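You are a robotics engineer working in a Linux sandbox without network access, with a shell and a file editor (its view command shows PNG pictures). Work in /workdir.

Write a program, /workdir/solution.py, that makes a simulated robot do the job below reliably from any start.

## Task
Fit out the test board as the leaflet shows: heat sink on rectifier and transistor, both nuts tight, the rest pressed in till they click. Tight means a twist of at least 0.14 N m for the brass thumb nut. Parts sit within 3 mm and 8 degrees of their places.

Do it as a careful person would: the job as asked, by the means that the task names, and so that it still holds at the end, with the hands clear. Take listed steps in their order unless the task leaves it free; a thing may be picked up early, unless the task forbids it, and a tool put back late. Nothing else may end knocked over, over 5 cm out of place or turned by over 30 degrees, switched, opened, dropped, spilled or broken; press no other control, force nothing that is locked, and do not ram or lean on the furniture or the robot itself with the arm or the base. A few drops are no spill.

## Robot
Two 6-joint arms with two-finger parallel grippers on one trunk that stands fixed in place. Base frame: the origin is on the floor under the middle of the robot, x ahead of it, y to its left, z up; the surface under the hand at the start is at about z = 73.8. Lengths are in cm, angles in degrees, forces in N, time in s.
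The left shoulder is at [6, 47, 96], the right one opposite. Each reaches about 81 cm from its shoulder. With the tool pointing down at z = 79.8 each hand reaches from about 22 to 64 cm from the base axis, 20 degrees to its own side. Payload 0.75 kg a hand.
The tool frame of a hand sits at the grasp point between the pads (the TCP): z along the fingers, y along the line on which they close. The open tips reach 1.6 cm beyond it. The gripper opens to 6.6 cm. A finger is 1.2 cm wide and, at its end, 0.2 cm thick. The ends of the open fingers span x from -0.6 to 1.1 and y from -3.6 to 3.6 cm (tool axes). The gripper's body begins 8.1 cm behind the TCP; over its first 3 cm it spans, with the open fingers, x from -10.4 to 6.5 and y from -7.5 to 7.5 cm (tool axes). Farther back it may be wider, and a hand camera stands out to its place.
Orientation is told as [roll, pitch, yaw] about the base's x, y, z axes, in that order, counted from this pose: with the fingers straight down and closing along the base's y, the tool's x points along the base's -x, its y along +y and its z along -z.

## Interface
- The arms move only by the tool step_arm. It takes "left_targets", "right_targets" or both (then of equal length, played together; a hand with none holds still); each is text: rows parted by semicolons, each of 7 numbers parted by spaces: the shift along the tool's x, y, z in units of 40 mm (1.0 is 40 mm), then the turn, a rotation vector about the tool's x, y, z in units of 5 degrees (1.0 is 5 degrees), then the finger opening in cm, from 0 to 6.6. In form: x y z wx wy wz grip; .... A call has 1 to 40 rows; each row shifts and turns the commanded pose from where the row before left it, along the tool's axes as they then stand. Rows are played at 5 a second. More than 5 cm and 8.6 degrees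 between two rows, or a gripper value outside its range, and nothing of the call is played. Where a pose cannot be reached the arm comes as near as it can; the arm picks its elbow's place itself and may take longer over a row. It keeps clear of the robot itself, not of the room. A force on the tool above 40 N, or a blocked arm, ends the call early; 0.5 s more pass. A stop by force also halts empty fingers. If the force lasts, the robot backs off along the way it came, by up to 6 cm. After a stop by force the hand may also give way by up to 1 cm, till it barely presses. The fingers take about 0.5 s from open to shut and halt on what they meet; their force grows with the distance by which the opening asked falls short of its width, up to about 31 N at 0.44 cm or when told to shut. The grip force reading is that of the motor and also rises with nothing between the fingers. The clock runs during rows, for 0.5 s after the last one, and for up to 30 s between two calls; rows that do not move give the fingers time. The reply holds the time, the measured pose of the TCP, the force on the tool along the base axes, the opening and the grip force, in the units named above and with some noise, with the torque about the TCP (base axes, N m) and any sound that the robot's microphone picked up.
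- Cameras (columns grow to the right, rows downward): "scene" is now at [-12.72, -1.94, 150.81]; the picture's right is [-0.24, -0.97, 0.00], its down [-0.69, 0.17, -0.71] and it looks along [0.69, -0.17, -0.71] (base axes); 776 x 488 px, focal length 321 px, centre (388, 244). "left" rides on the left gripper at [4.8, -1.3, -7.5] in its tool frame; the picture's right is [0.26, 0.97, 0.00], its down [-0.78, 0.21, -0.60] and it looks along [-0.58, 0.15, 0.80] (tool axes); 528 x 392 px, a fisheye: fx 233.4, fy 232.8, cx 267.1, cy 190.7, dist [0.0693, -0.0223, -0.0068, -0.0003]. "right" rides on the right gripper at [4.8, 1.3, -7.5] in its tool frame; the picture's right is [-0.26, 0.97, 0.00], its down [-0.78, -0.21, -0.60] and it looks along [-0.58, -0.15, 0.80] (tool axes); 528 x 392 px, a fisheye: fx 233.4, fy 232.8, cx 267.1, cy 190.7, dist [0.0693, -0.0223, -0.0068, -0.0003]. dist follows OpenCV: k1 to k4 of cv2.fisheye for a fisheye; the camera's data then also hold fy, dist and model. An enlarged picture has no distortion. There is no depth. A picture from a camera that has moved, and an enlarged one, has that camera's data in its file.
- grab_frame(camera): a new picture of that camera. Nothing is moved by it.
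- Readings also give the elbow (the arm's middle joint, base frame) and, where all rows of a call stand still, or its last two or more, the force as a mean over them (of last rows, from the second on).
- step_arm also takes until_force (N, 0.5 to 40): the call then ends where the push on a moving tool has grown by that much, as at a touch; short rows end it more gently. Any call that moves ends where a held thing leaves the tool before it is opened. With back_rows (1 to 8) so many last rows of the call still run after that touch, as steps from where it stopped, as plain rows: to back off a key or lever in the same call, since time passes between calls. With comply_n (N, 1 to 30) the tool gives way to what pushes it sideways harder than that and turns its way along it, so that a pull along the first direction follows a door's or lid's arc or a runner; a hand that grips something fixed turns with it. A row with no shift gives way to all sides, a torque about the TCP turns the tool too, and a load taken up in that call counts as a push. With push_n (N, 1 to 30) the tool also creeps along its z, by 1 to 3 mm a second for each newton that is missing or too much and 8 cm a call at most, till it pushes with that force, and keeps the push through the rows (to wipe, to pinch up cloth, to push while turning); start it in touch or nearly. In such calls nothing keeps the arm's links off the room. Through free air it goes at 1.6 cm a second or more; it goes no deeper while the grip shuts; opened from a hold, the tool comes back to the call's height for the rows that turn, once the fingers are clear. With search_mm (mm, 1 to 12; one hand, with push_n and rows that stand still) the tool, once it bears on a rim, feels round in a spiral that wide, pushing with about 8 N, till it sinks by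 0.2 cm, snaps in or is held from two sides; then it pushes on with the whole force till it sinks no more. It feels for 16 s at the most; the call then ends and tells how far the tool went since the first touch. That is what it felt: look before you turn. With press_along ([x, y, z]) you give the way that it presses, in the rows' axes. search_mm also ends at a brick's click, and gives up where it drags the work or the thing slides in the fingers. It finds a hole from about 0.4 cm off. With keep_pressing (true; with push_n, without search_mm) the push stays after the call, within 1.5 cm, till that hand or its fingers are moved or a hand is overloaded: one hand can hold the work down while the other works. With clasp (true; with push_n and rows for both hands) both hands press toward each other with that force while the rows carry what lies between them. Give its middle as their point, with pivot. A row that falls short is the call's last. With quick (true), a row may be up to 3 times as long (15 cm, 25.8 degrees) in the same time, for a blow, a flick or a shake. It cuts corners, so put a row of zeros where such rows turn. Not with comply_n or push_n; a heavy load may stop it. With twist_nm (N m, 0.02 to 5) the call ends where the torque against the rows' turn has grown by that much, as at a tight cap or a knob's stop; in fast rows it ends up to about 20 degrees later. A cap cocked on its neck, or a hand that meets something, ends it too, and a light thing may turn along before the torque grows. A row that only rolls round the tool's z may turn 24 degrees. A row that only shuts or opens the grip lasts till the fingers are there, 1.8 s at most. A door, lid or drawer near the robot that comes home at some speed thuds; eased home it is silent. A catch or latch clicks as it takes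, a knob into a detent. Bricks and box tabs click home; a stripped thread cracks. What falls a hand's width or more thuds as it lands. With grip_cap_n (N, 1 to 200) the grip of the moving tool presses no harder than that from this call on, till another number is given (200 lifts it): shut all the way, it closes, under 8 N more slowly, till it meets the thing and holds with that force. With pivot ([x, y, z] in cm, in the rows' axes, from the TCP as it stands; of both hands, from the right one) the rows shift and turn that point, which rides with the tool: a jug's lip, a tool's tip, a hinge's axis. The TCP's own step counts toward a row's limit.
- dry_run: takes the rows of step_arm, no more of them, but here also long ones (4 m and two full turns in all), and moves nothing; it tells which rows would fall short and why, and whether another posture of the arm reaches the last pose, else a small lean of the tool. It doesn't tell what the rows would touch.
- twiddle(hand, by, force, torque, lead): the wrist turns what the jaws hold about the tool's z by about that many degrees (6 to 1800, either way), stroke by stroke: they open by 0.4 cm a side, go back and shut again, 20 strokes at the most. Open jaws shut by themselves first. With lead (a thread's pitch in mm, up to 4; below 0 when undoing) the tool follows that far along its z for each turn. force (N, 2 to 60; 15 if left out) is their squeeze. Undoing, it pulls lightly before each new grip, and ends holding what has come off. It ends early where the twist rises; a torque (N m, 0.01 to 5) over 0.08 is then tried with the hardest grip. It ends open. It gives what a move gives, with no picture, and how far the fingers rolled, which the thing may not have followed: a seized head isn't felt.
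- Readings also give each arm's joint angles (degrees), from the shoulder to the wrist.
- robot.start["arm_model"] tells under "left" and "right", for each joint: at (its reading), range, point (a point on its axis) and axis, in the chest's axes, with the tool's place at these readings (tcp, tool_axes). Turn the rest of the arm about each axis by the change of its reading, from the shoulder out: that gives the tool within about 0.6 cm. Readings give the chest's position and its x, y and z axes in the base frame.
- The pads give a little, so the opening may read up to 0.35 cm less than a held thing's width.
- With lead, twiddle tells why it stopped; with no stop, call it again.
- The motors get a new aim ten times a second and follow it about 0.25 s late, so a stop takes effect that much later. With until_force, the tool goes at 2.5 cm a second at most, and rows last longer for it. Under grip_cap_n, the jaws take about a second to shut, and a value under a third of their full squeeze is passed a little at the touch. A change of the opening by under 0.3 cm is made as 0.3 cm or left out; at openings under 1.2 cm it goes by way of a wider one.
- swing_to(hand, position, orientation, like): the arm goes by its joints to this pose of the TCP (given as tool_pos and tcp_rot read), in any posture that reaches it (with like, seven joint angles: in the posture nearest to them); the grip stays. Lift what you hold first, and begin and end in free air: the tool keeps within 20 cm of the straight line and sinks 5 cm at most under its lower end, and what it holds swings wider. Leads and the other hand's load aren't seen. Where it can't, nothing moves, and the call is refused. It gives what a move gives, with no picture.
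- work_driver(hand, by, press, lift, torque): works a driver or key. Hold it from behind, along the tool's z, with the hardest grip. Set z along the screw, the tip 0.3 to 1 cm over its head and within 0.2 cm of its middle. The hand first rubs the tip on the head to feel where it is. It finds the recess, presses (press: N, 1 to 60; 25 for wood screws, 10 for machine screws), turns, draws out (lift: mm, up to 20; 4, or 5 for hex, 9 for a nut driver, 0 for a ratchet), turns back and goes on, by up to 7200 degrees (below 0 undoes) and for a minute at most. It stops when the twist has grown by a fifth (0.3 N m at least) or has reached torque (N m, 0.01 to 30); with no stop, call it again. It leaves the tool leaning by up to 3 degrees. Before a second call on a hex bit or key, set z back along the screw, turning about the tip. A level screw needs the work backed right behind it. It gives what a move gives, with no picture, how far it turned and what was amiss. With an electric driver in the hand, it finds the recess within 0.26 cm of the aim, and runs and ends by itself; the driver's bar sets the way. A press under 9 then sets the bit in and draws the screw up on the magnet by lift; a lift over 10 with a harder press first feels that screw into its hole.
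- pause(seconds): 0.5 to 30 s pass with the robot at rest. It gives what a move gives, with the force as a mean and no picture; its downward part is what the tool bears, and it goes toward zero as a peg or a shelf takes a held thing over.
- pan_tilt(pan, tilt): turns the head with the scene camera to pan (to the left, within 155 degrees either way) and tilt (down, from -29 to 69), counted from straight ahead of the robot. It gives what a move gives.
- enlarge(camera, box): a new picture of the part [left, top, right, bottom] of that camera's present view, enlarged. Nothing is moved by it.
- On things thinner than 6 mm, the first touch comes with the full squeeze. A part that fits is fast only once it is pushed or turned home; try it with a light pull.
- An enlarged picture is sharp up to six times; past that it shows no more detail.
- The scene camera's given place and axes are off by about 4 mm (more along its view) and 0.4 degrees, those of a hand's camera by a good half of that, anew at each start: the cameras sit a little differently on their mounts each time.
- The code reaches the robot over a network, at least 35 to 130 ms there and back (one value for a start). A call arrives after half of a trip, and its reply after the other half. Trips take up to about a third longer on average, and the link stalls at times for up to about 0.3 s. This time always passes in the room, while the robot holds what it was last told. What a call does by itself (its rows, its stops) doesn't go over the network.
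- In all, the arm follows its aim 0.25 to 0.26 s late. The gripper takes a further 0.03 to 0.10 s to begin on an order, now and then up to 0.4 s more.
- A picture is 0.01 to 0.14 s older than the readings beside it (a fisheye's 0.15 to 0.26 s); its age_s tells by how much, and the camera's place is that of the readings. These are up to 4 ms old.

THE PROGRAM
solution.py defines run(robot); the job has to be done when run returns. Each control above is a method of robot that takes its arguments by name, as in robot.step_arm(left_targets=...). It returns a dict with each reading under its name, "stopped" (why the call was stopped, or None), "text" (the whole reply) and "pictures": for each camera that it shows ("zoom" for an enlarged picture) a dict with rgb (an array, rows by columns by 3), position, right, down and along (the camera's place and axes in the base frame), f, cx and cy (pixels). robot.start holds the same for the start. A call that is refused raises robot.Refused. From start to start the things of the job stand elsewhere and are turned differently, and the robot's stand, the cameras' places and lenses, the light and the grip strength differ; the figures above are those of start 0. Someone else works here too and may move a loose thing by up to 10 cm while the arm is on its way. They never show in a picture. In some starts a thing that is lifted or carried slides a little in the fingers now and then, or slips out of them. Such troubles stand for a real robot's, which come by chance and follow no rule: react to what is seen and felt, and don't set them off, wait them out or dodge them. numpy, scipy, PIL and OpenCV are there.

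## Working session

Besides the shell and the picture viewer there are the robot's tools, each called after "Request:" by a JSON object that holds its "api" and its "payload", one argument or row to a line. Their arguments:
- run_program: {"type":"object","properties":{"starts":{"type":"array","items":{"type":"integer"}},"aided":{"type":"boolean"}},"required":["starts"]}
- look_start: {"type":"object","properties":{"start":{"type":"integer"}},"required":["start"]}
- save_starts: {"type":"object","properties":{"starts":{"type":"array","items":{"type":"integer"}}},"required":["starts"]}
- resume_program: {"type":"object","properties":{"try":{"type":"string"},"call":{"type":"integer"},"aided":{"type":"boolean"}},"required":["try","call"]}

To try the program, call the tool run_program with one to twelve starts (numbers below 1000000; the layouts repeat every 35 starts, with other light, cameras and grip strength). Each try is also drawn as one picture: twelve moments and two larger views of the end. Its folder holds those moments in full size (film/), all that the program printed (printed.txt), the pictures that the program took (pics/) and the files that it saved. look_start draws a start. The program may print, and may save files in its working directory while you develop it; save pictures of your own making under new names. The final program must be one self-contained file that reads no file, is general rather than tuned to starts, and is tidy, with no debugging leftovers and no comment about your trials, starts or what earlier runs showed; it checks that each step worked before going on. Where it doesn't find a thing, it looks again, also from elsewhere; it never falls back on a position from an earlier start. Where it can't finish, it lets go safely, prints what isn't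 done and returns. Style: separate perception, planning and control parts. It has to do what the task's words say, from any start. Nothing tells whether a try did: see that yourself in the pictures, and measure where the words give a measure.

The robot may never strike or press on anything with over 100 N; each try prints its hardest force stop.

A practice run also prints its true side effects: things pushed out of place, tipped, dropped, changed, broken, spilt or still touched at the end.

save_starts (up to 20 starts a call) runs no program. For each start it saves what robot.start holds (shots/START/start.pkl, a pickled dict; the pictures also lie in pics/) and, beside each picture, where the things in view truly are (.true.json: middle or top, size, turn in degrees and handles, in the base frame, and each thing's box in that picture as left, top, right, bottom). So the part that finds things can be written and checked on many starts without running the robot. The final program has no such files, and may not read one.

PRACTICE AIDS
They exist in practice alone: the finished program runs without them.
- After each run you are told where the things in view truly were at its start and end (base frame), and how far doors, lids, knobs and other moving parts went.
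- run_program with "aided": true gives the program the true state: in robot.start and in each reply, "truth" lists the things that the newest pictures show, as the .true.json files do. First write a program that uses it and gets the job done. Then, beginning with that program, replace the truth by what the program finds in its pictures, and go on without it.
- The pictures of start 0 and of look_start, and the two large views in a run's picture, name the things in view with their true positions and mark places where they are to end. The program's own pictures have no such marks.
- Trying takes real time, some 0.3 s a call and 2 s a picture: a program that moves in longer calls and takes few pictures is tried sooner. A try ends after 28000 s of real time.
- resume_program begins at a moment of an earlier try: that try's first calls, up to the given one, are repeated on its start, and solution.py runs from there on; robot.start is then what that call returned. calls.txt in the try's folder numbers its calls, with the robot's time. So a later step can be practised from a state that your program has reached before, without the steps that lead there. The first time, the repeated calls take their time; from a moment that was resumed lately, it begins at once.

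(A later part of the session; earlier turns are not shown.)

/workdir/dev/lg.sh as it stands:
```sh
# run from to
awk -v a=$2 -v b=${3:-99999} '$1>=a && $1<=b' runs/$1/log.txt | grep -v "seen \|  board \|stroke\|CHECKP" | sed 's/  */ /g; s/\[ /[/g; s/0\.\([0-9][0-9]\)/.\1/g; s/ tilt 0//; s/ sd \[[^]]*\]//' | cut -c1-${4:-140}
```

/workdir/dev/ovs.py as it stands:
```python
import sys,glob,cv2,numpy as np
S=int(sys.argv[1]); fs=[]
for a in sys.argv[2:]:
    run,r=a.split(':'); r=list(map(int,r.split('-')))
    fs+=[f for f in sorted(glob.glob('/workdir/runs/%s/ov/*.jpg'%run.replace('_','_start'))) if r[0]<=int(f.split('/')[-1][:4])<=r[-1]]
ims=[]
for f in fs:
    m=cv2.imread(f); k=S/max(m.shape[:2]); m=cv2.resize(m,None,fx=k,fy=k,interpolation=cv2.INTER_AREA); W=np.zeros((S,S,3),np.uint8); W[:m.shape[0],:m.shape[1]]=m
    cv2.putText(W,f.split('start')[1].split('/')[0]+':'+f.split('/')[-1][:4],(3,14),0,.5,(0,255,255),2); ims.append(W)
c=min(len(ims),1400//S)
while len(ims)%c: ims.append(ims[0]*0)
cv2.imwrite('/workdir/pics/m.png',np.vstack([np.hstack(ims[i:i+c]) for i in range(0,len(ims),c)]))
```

```bash
cd /workdir && python3 dev/ovs.py 450 040_0:748-761 040_0:776 040_1:90-92 040_3:834;  bash dev/lg.sh 040_start0 730 757 130 | grep -v "<step"; cat src/d_view.py | sed -n 95,182p
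```

```text
735 examine grey capacitor merit .68 sup .86 sure 1.0 [-.07 .05 .13] 
735 flat .86.8 False true [-2.40 -9.10 -2.16] yaw -103 tilt 90
735 plan grey capacitor left final cost 2.5 w 3.6 lean 45 45 room 14 8
738 examine grey capacitor merit .47 sup .78 sure 1.0 [.02 -.22 .07] 
738 flat .78.7 False true [-2.40 -9.10 -2.16] yaw -103 tilt 90
739 arrive [.16 .39 .35] [.25 -.21 .36]
739 MISHAP the fingers didn't get down around the grey capacitor ['advance', 'bring', 'pick']
747 survey: missing []
749 examine grey capacitor merit .76 sup .92 sure 1.0 [.03 -.17 .23] 
749 flat .92 tilt 1.3 False true [-2.40 -8.70 -2.16] yaw -107 tilt 90
749 plan grey capacitor left final cost 2.5 w 3.6 lean 45 45 room 16 8
751 examine grey capacitor merit .46 sup .77 sure 1.0 [-.11 -.01 -.06] 
751 flat .78 tilt 1.0 False true [-2.40 -8.70 -2.16] yaw -107 tilt 90
754 arrive [-.13 -.08 .06] [.06 -.10 -.12]
755 width 3.48 3.6
        world = apply(T, points)
        keep = view.shows(world) if len(world) else np.zeros(0, bool)
        self.view, self.index, self.points, self.outline = view, index[keep], points[keep], outline[keep]
        world, across = world[keep], across[keep] @ T[:3, :3].T
        self.pixels = view.project(world)
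        along = (view.project(world + 0.01 * shape.tangents[self.index] @ T[:3, :3].T) - self.pixels) / 0.01
        outward = (view.project(world + 0.01 * across) - self.pixels) / 0.01
        self.normals = unit(along)[:, ::-1] * [1, -1]
        self.scale = (self.normals * outward).sum(1)
        self.normals *= np.where(self.scale < 0, -1.0, 1.0)[:, None]
        self.scale = np.maximum(np.abs(self.scale), 1.0)
        self.lengths = shape.lengths[self.index] * np.linalg.norm(along, axis=1) / self.scale
        self.blur = shape.radii[self.index] * np.where(self.outline, 0.25, 0.6)
        self.stride = np.maximum(0.7, self.scale * reach / 18)
        self.offsets = np.arange(-21, 22) * self.stride[:, None]
        line = self.pixels[:, None] + self.offsets[..., None] * self.normals[:, None]
        side = unit(along)[:, None] * np.clip(0.04 * self.scale, 0.8, 3.0)[:, None, None]
        self.colours = sum(sample(view.image, line + k * side) for k in (-1, 0, 1)) / 3
        tones = np.log(self.colours + 25.0)
        steps = np.zeros_like(tones)
        steps[:, 2:-2] = (tones[:, :-4] + 2 * tones[:, 1:-3] - 2 * tones[:, 3:-1] - tones[:, 4:]) / 3
        self.strength = np.linalg.norm(steps, axis=2)
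        graded = shape.graded[self.index]
        drop = np.zeros_like(self.strength)
        drop[:, 1:-1] = (self.colours[:, :-2, 0] - self.colours[:, 2:, 0]) / 160
        self.strength[graded] = np.maximum(drop[graded], 0)

    def nearest(self, reach):
        """For each point the offset (pixels) of the likeliest step, and how clear it is (0 to 1)."""
        s = self.strength
        peak = np.zeros_like(s, bool)
        peak[:, 3:-3] = (s[:, 3:-3] >= s[:, 2:-4]) & (s[:, 3:-3] > s[:, 4:-2])
        width = np.maximum(self.scale * reach * 0.6, 1.0)[:, None]
        merit = peak * s / (s + 0.15) * np.exp(-0.5 * (self.offsets / width) ** 2)
        rows, best = np.arange(len(s)), np.clip(merit.argmax(1), 1, s.shape[1] - 2)
        a, b, c = s[rows, best - 1], s[rows, best], s[rows, best + 1]
        fraction = np.clip(0.5 * (a - c) / np.minimum(a - 2 * b + c, -1e-6), -0.5, 0.5)
        clear = (merit[rows, best] > 0) * b ** 2 / (b ** 2 + 0.06 ** 2)
        return self.offsets[rows, best] + fraction * self.stride, clear


class Fit:
    """A pose fitted to pictures: support is the share of the visible edge length that was found."""

    def __init__(self, T, prior, support=0.0, length=0.0, information=np.zeros((6, 6))):
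        self.pose, self.support, self.length, self.information = T, support, length, information
        self.covariance = np.linalg.inv(prior + 0.3 * information)


def fit_shape(views, shape, T, spread, reaches=(0.3, 0.2, 0.12, 0.08, 0.05, 0.05), expected=None, pivot=None):
    """Moves a shape till its edges lie on colour steps.

    spread holds the six standard deviations (cm, degrees) by which the pose may differ from the
    expected one, turning about a pivot; reaches are the widths searched, round by round.
    """
    expected = T if expected is None else expected
    at_pivot = np.eye(6)
    if pivot is not None:
        at_pivot[:3, 3:] = np.radians(np.cross(np.eye(3), pivot - expected[:3, 3])).T
    prior = at_pivot.T @ np.diag(1.0 / np.asarray(spread, float) ** 2) @ at_pivot
    result = Fit(T, prior)
    for reach in reaches:
        found = []
        for view in views:
            search = EdgeSearch(view, shape, T, reach)
            offset, clear = search.nearest(reach)
            found.append((search, search.pixels + offset[:, None] * search.normals, clear))
        length = sum(search.lengths.sum() for search, _, _ in found)
        if length < 0.5:
            return Fit(T, prior)
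        for _ in range(3):
            information, pull, support = np.zeros((6, 6)), np.zeros(6), 0.0
            for search, targets, clear in found:
                world = apply(T, search.points)
                pixels = search.view.project(world)
                miss = ((targets - pixels) * search.normals).sum(1) / search.scale
                slope = np.column_stack([((search.view.project(world + 0.01 * axis) - pixels) * search.normals).sum(1)
                                         for axis in np.eye(3)]) / (0.01 * search.scale[:, None])
                rows = np.hstack([slope, np.radians(np.cross(world - T[:3, 3], slope))])
                noise = np.hypot(np.maximum(0.012, 0.35 / search.scale), search.blur)
                trust = clear * search.lengths / (1 + (miss / np.maximum(reach / 3, 1.5 * noise)) ** 2) ** 2
                information += rows.T @ (rows * (trust / noise ** 2)[:, None])
                pull += rows.T @ (trust / noise ** 2 * miss)
                support += (clear * search.lengths * (np.abs(miss) < np.maximum(0.045, 3 * noise))).sum()
            T = nudged(T, np.linalg.solve(information + prior, pull + prior @ difference(expected, T)))
        result = Fit(T, prior, support / length, length, information)
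    return result
```

View /workdir/pics/m.png

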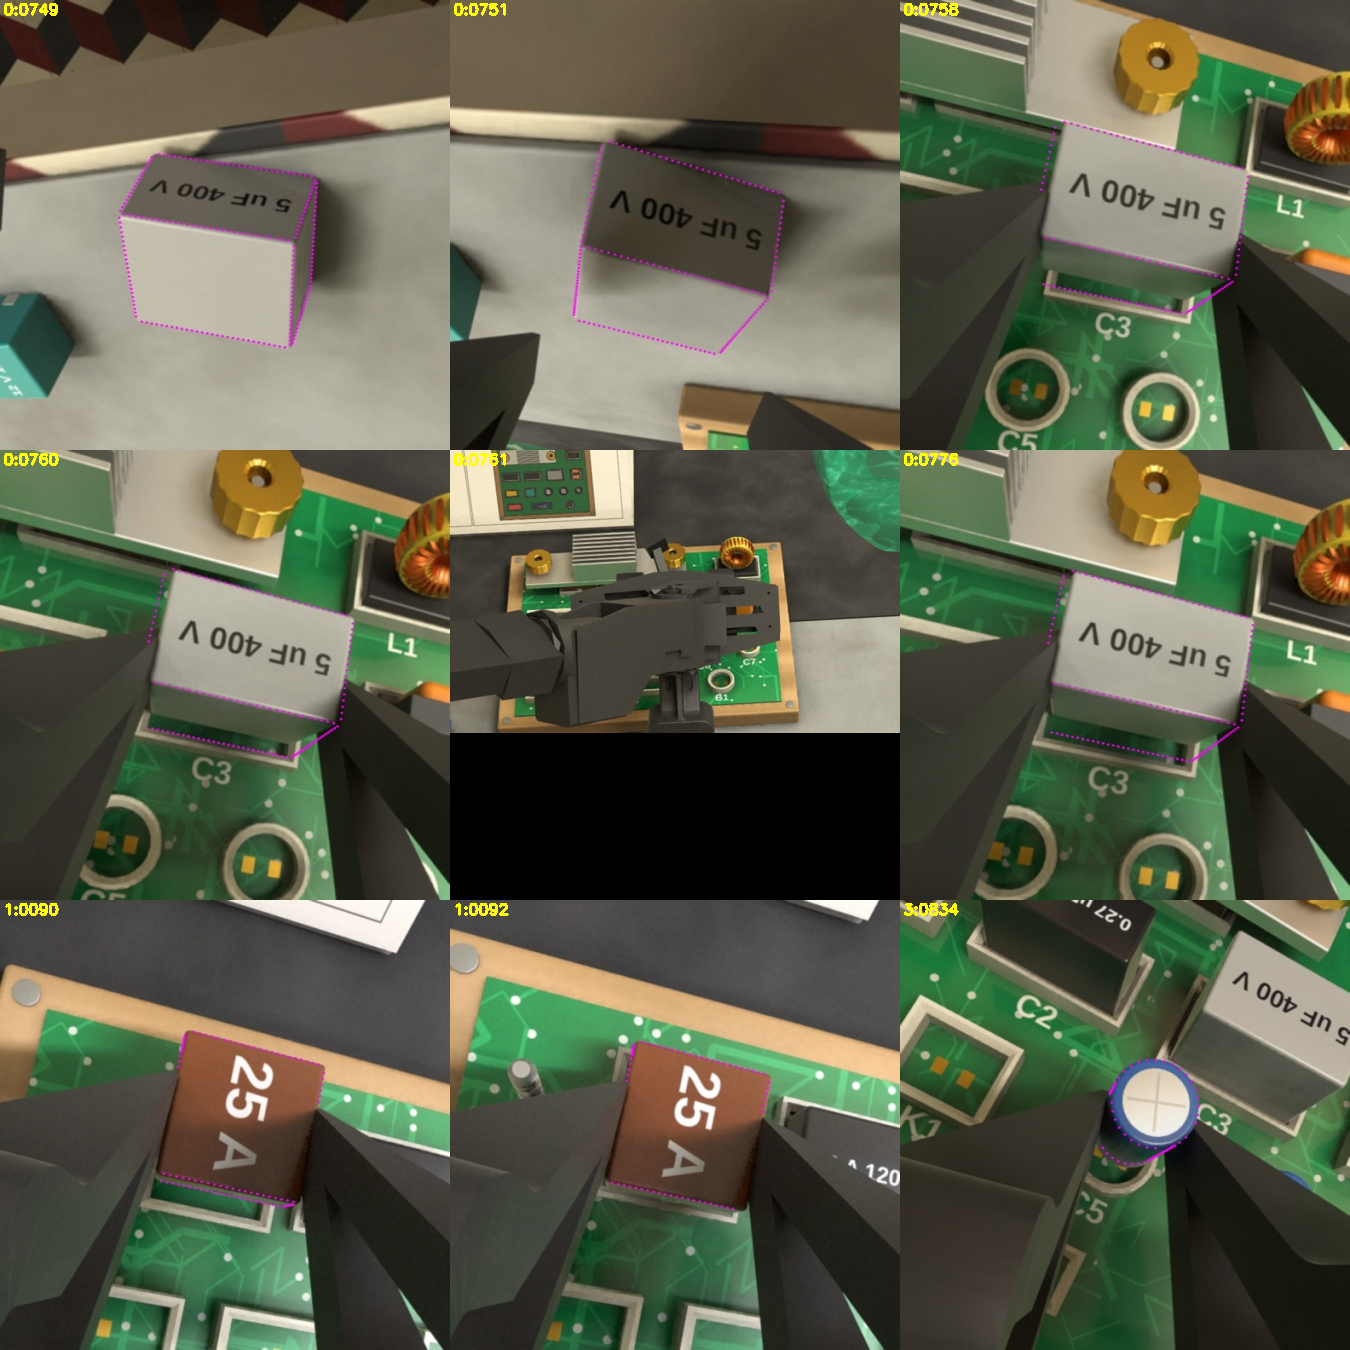

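```bash
cd /workdir && ls runs/040_start0/pics | sed -n 1,6p; ls runs/040_start0/pics | wc -l; grep -c "enlarge\|grab_frame" runs/040_start0/calls.txt; grep -n "enlarge" runs/040_start0/calls.txt | head -3; ls runs/040_start0/pics | tail -3; cat runs/040_start0/pics/$(ls runs/040_start0/pics | grep "json" | grep -v true| tail -1) | tr -d ' \n' | cut -c1-500; echo; sed -n 1,93p src/d_view.py; sed -n 1,60p src/f_rig.py
```

```text
000_left.json
000_left.png
000_right.json
000_right.png
000_scene.json
000_scene.png
338
166
6:6 5.0 s enlarge
8:8 10.1 s enlarge
10:10 13.6 s enlarge
839_zoom.png
846_zoom.json
846_zoom.png
{"position":[51.21,3.02,89.46],"right":[0.1639,-0.9772,0.1353],"down":[-0.9433,-0.1953,-0.2684],"along":[0.2886,-0.0836,-0.9538],"f":555.1,"cx":282.6,"cy":363.8,"age_s":0.2}


# =============================================================================================
# Perception: pictures, and fitting a shape's edges to them
# =============================================================================================

def sample(image, pixels):
    """Interpolated colours at an array of (column, row) places."""
    flat = np.asarray(pixels, np.float32).reshape(-1, 2)
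    count = len(flat)
    flat = np.vstack([flat, np.zeros((-count % 256 + 256 * (count == 0), 2), np.float32)]).reshape(-1, 256, 2)
    values = cv2.remap(image, flat, None, cv2.INTER_LINEAR, borderMode=cv2.BORDER_REPLICATE)
    return values.reshape(-1, *image.shape[2:])[:count].reshape(*np.shape(pixels)[:-1], *image.shape[2:])


def camera_pose(picture):
    left, _, right = np.linalg.svd(np.column_stack([picture[k] for k in ("right", "down", "along")]))
    return pose(left @ right, picture["position"])


class View:
    """A picture with its lens and the camera's pose, and the bodies known to stand in its way.

    reading is what the robot told of that pose: joint angles for a hand, the pose itself for the head.
    """

    def __init__(self, picture, camera="scene", reading=None):
        self.image = cv2.GaussianBlur(picture["rgb"].astype(np.float32), (0, 0), 0.7)
        self.pose = camera_pose(picture)
        self.camera, self.reading = camera, self.pose if reading is None else reading
        self.focal = np.array([picture["f"], picture.get("fy", picture["f"])], float)
        self.centre = np.array([picture["cx"], picture["cy"]], float) - 0.5
        self.bend = np.array(picture["dist"], float) if picture.get("model") == "fisheye" else None
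        self.size = np.array(self.image.shape[1::-1])
        self.blockers = []

    @property
    def eye(self):
        return self.pose[:3, 3]

    def within(self, frame):
        """The same view, told in another frame."""
        other, back = copy.copy(self), inverse(frame)
        other.pose = back @ self.pose
        other.blockers = [(back @ T, solids, grow) for T, solids, grow in self.blockers]
        return other

    def behind(self, bodies, point, radius):
        """The same view with those of some more bodies in its way that may hide a ball around a point.

        Each body is given by its pose, its solids and a margin.
        """
        other, ray = copy.copy(self), unit(point - self.eye)
        other.blockers, distance = list(self.blockers), norm(point - self.eye)
        for T, solids, grow in bodies:
            offsets = apply(T, [solid.middle for solid in solids]) - self.eye
            along = np.clip(offsets @ ray, 0, distance)
            gaps = np.linalg.norm(offsets - along[:, None] * ray, axis=1) - radius * along / distance
            near = [solid for solid, gap in zip(solids, gaps) if gap < solid.reach + grow]
            other.blockers += [(T, near, grow)] if near else []
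        return other

    def project(self, points):
        local = (np.asarray(points, float) - self.eye) @ self.pose[:3, :3]
        if self.bend is None:
            return self.centre + self.focal * local[..., :2] / np.maximum(local[..., 2:], 1e-3)
        off = np.maximum(np.linalg.norm(local[..., :2], axis=-1, keepdims=True), 1e-9)
        angle = np.minimum(np.arctan2(off, local[..., 2:]), 1.45)
        angle = angle * np.polyval(np.r_[self.bend[::-1], 1.0], angle ** 2)
        return self.centre + self.focal * local[..., :2] / off * angle

    def shows(self, points, border=3):
        """Which points fall inside the picture with no known body in front."""
        points = np.atleast_2d(points)
        pixels = self.project(points)
        inside = ((pixels > border) & (pixels < self.size - 1 - border)).all(1)
        inside &= unit(points - self.eye) @ self.pose[:3, 2] > (0.2 if self.bend is None else 0.6)
        inside[inside] = self.unblocked(points[inside])
        return inside

    def unblocked(self, points):
        free = np.ones(len(points), bool)
        for T, solids, grow in self.blockers:
            back = inverse(T)
            local, eye = apply(back, points), apply(back, self.eye)
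            for solid in solids:
                free[free] = ~solid.hides(local[free], eye, -grow)
        return free


class EdgeSearch:
    """Colour steps found across the edges that a shape, at a given pose, would show in a view."""

    def __init__(self, view, shape, T, reach):


# =============================================================================================
# Perception: calibration of arms and cameras against the board
# =============================================================================================

def read_joints(reply, hand):
    return np.delete(np.array(reply[hand + "_joint angles"], float), 2)


def read_tool(reply, hand):
    return tool_pose(reply[hand + "_tool_pos"], reply[hand + "_tcp_rot"])


class Rig:
    """The board's pose and the errors of joint zeros and camera mounts that explain all views of it."""

    SLOTS = {"board": slice(0, 6), "scene": slice(6, 12), "left": slice(12, 18), "right": slice(18, 24)}
    ZEROS = {"left": slice(24, 30), "right": slice(30, 36)}
    BASES = {"left": slice(36, 39), "right": slice(39, 42)}
    SPREAD = np.r_[5, 5, 0.02, 0.02, 0.02, 5, [0.3] * 3, [0.3] * 3, [0.13, 0.13, 0.13, 0.2, 0.2, 0.2] * 2,
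                   [1.0, 0.6, 0.7, 3.0, 3.0, 3.0] * 2, [0.1] * 6]
    SLACK = np.array([0.04, 0.05, 0.06, 0.15, 0.15, 0.3])

    def __init__(self, start):
        chest = np.array(start["chest position"], float)
        self.nominal = {hand: Chain(start["arm_model"][hand], chest) for hand in HANDS}
        self.chains = {hand: Chain(start["arm_model"][hand], chest) for hand in HANDS}
        self.mounts = {hand: pose(read_tool(start, hand)[:3, :3].T @ camera_pose(start["pictures"][hand])[:3, :3],
                                  CAMERA_PLACES[hand]) for hand in HANDS}
        self.errors = np.zeros(len(self.SPREAD))
        self.first_guess = None
        self.sightings = []

    @property
    def board(self):
        return nudged(self.first_guess, self.errors[self.SLOTS["board"]])

    def mount(self, hand):
        return nudged(self.mounts[hand], self.errors[self.SLOTS[hand]])

    def camera(self, name, reading):
        """True pose of a camera."""
        if name == "scene":
            return reading @ nudged(np.eye(4), self.errors[self.SLOTS["scene"]])
        return self.chains[name].forward(reading) @ self.mount(name)

    def view(self, picture, name, joints=None):
        """A picture as a view from where the camera truly is; a hand's camera needs its arm's joint readings."""
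        view = View(picture, name, joints)
        view.pose = self.camera(name, view.reading)
        return view

    def add(self, view, fit):
        """Takes in a fit of the board to a view."""
        spread = np.linalg.inv(0.15 * fit.information + np.eye(6) * 1e-3)
        spread += np.diag([0.015, 0.015, 0.015, 0.06, 0.06, 0.04]) ** 2
        if view.camera != "scene":
            slack = self.chains[view.camera].jacobian(view.reading, fit.pose[:3, 3]) * self.SLACK
            spread += slack @ slack.T
```

```bash
cd /workdir && wc -l src/*.py dev/*.py dev/*.sh && cat src/a_geom.py src/b_shape.py
```

```text
    90 src/a_geom.py
   116 src/b_shape.py
   268 src/c_models.py
   182 src/d_view.py
   117 src/e_kin.py
   121 src/f_rig.py
   226 src/g_find.py
   264 src/g_scene.py
   365 src/h_plan.py
   140 src/j_arm.py
   384 src/k_skills.py
   119 src/m_job.py
    39 dev/base0.py
    16 dev/crop.py
    50 dev/devarm.py
    48 dev/dims.py
    25 dev/e1.py
    21 dev/e10.py
    15 dev/e11.py
    14 dev/e12.py
     7 dev/e13.py
    11 dev/e14.py
    39 dev/e2.py
    17 dev/e3.py
    13 dev/e4.py
    20 dev/e5.py
    25 dev/e6.py
    19 dev/e7.py
    11 dev/e8.py
    15 dev/e9.py
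     6 dev/ed.py
    21 dev/f1.py
    13 dev/f2.py
    35 dev/f3.py
    97 dev/harness.py
    48 dev/lib.py
     9 dev/mont.py
    17 dev/ns.py
     9 dev/ov.py
    12 dev/ovs.py
     8 dev/pv.py
    22 dev/q1.py
    23 dev/q2.py
    44 dev/q3.py
    29 dev/q4.py
    21 dev/q5.py
    35 dev/q6.py
    25 dev/q7.py
    24 dev/r1.py
     4 dev/r2.py
    21 dev/r3.py
    16 dev/r4.py
    25 dev/r5.py
    24 dev/r6.py
    49 dev/r7.py
    21 dev/r8.py
    16 dev/r9.py
    18 dev/recal.py
    21 dev/s1.py
    10 dev/s2.py
    19 dev/s3.py
    14 dev/s4.py
    25 dev/s5.py
    11 dev/s6.py
    21 dev/t1.py
    10 dev/t2.py
    13 dev/t3.py
    11 dev/t4.py
    32 dev/t5.py
    14 dev/t6.py
    13 dev/t7.py
    20 dev/t8.py
     5 dev/v1.py
    25 dev/walls.py
     6 dev/x1.py
     6 dev/x2.py
    16 dev/x3.py
    23 dev/x4.py
    24 dev/x5.py
     8 dev/x6.py
    15 dev/x7.py
     1 dev/al.sh
     2 dev/lg.sh
     2 dev/mk.sh
    10 dev/st.sh
  3866 total
"""Fits out the test board: finds the parts, plans grasps and regrasps, and builds it step by step.

Lengths are in cm and angles in degrees unless a name says otherwise; poses are 4x4 matrices.
"""
import copy
import itertools
import math
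import re

import cv2
import numpy as np
from scipy.spatial import ConvexHull
from scipy.spatial.transform import Rotation

# =============================================================================================
# Geometry
# =============================================================================================

UP = np.array([0.0, 0.0, 1.0])


def turn(axis, angle):
    """Rotation matrix about 'x', 'y' or 'z'."""
    c, s = math.cos(math.radians(angle)), math.sin(math.radians(angle))
    if axis == "x":
        return np.array([[1, 0, 0], [0, c, -s], [0, s, c]])
    if axis == "y":
        return np.array([[c, 0, s], [0, 1, 0], [-s, 0, c]])
    return np.array([[c, -s, 0], [s, c, 0], [0, 0, 1]])


def pose(rot=None, at=(0.0, 0.0, 0.0)):
    out = np.eye(4)
    if rot is not None:
        out[:3, :3] = rot
    out[:3, 3] = at
    return out


def inverse(T):
    return pose(T[:3, :3].T, -T[:3, :3].T @ T[:3, 3])


def apply(T, points):
    return np.asarray(points, float) @ T[:3, :3].T + T[:3, 3]


def apply_each(poses, points):
    """The same points under each of many poses."""
    return points @ poses[..., :3, :3].swapaxes(-1, -2) + poses[..., None, :3, 3]


def shifted(T, by):
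    return pose(T[:3, :3], T[:3, 3] + by)


def from_rotvec(vec):
    return Rotation.from_rotvec(vec, degrees=True).as_matrix()


def to_rotvec(rot):
    return Rotation.from_matrix(rot).as_rotvec(degrees=True)


def nudged(T, step):
    """T shifted by step[:3] and turned about its own origin by step[3:], both in outer axes."""
    return pose(from_rotvec(step[3:]) @ T[:3, :3], T[:3, 3] + step[:3])


def difference(goal, T):
    """The step with which nudged(T, step) equals goal."""
    return np.r_[goal[:3, 3] - T[:3, 3], to_rotvec(goal[:3, :3] @ T[:3, :3].T)]


def norm(v):
    return float(np.linalg.norm(v))


def unit(v):
    v = np.asarray(v, float)
    return v / np.maximum(np.linalg.norm(v, axis=-1, keepdims=True), 1e-9)


def angle_between(a, b):
    return math.degrees(math.acos(np.clip(unit(a) @ unit(b), -1, 1)))


def wrapped(angle):
    return (angle + 180.0) % 360.0 - 180.0


# =============================================================================================
# Models: convex solids and shapes made of them
# =============================================================================================

RIDGE, HOLLOW, GRADED = 0, 1, 2


class Solid:
    """A convex body, given by its corners. Edges between nearly level faces count as smooth."""

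    def __init__(self, corners, colour=None, radius=0.0):
        self.corners = np.asarray(corners, float)
        self.colour, self.radius = colour, radius
        self.hull = ConvexHull(self.corners)
        _, first = np.unique(np.round(self.hull.equations, 4) + 0.0, axis=0, return_index=True)
        self.planes = self.hull.equations[np.sort(first)]
        self.middle = self.corners.mean(0)
        self.reach = float(np.linalg.norm(self.corners - self.middle, axis=1).max())

    def edges(self):
        """Ends and face normals of each edge."""
        hull, found = self.hull, []
        for i, neighbours in enumerate(hull.neighbors):
            for k, j in enumerate(neighbours):
                n1, n2 = hull.equations[i, :3], hull.equations[j, :3]
                if j > i and n1 @ n2 < 0.9999:
                    a, b = self.corners[np.delete(hull.simplices[i], k)]
                    found.append((a, b, n1, n2))
        return found

    def depth(self, points):
        """Distance of points outside the solid (a lower bound); negative inside."""
        return (points @ self.planes[:, :3].T + self.planes[:, 3]).max(-1)

    def hides(self, points, eye, shrink=0.01):
        """Which points the solid hides from the eye."""
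        rays = eye - points
        along = np.clip(((self.middle - points) * rays).sum(1) / (rays * rays).sum(1), 0, 1)
        near = np.flatnonzero(np.linalg.norm(points + rays * along[:, None] - self.middle, axis=1) < self.reach)
        hidden = np.zeros(len(points), bool)
        if len(near):
            out = points[near] @ self.planes[:, :3].T + self.planes[:, 3] + shrink
            rate = rays[near] @ self.planes[:, :3].T
            cross = -out / np.where(np.abs(rate) < 1e-9, 1e-9, rate)
            enter = np.where(rate <= -1e-9, cross, 0.0).max(1)
            leave = np.where(rate > -1e-9, cross, 1.0).min(1)
            hidden[near] = np.maximum(enter, 0.0) < np.minimum(leave, 1.0)
        return hidden


def block(size, at=(0, 0, 0), colour=None, radius=0.0):
    signs = np.array(list(itertools.product((-0.5, 0.5), repeat=3)))
    return Solid(signs * size + at, colour, radius)


def circle(diameter, count=32):
    angles = (np.arange(count) + 0.5) * 2 * np.pi / count
    return np.c_[np.cos(angles), np.sin(angles), np.zeros(count)] * diameter / 2


def drum(diameter, height, at=(0, 0, 0), colour=None, axis="z", radius=0.0):
    ring = circle(diameter)
    corners = np.vstack([ring - UP * height / 2, ring + UP * height / 2])
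    return Solid((corners if axis == "z" else corners[:, [0, 2, 1]]) + at, colour, radius)


class Shape:
    """Solids that move together, with points spread along their edges for matching with pictures.

    Further lines may be given, each by its ends, its two face normals and its kind: RIDGE or
    HOLLOW, plus GRADED if its first face is always the redder or lighter side in a picture.
    """

    def __init__(self, solids, lines=(), spacing=0.12):
        self.solids = list(solids)
        edges = [(*edge, RIDGE, solid.radius) for solid in self.solids for edge in solid.edges()]
        columns = []
        for a, b, n1, n2, kind, radius in edges + [(*line, 0.0) for line in lines]:
            a, b = np.asarray(a, float), np.asarray(b, float)
            length, tangent = norm(b - a), unit(b - a)
            trim = min(radius, length / 4) if length > 0.5 else 0.0
            count = max(1, round((length - 2 * trim) / spacing))
            smooth = np.dot(n1, n2) > 0.95
            radius = 0.0 if smooth else radius
            inset = radius * (np.add(n1, n2)) / (1 + np.dot(n1, n2))
            for share in (np.arange(count) + 0.5) / count:
                columns.append(np.r_[a + tangent * (trim + share * (length - 2 * trim)) - inset, tangent, n1, n2,
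                                     radius, smooth, kind, length / count])
        table = np.array(columns)
        for solid in self.solids:
            table = table[solid.depth(table[:, :3]) > -0.012 - 1.01 * table[:, 12]]
        self.points, self.tangents, self.first, self.second = (table[:, i:i + 3] for i in (0, 3, 6, 9))
        self.radii, self.lengths = table[:, 12], table[:, 15]
        kinds = table[:, 14].astype(int)
        self.smooth, self.hollow, self.graded = table[:, 13] > 0, kinds & HOLLOW > 0, kinds & GRADED > 0

    def seen_from(self, eye):
        """Index, place, outward direction and outline flag of the edge points that an eye sees."""
        rays = unit(eye - self.points)
        one, two = (self.first * rays).sum(1), (self.second * rays).sum(1)
        outline = ((one > 0) != (two > 0)) & ~self.hollow
        crease = (np.minimum(one, two) > 0.12) & ~self.smooth
        index = np.flatnonzero(outline | crease)
        outline = outline[index]
        middle = unit(self.first[index] + self.second[index])
        across = unit(np.cross(self.tangents[index], rays[index]))
        away = np.where(outline[:, None] & ~self.graded[index, None], middle, self.second[index] - self.first[index])
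        away[self.hollow[index]] *= -1
        across *= np.where((across * away).sum(1) < 0, -1.0, 1.0)[:, None]
        points = self.points[index] + np.where(outline[:, None], across, middle) * self.radii[index, None]
        keep = np.ones(len(index), bool)
        for solid in self.solids if len(self.solids) > 1 else ():
            keep[keep] = ~solid.hides(points[keep], eye, 0.015 + 0.6 * solid.radius)
        return index[keep], points[keep], across[keep], outline[keep]
```

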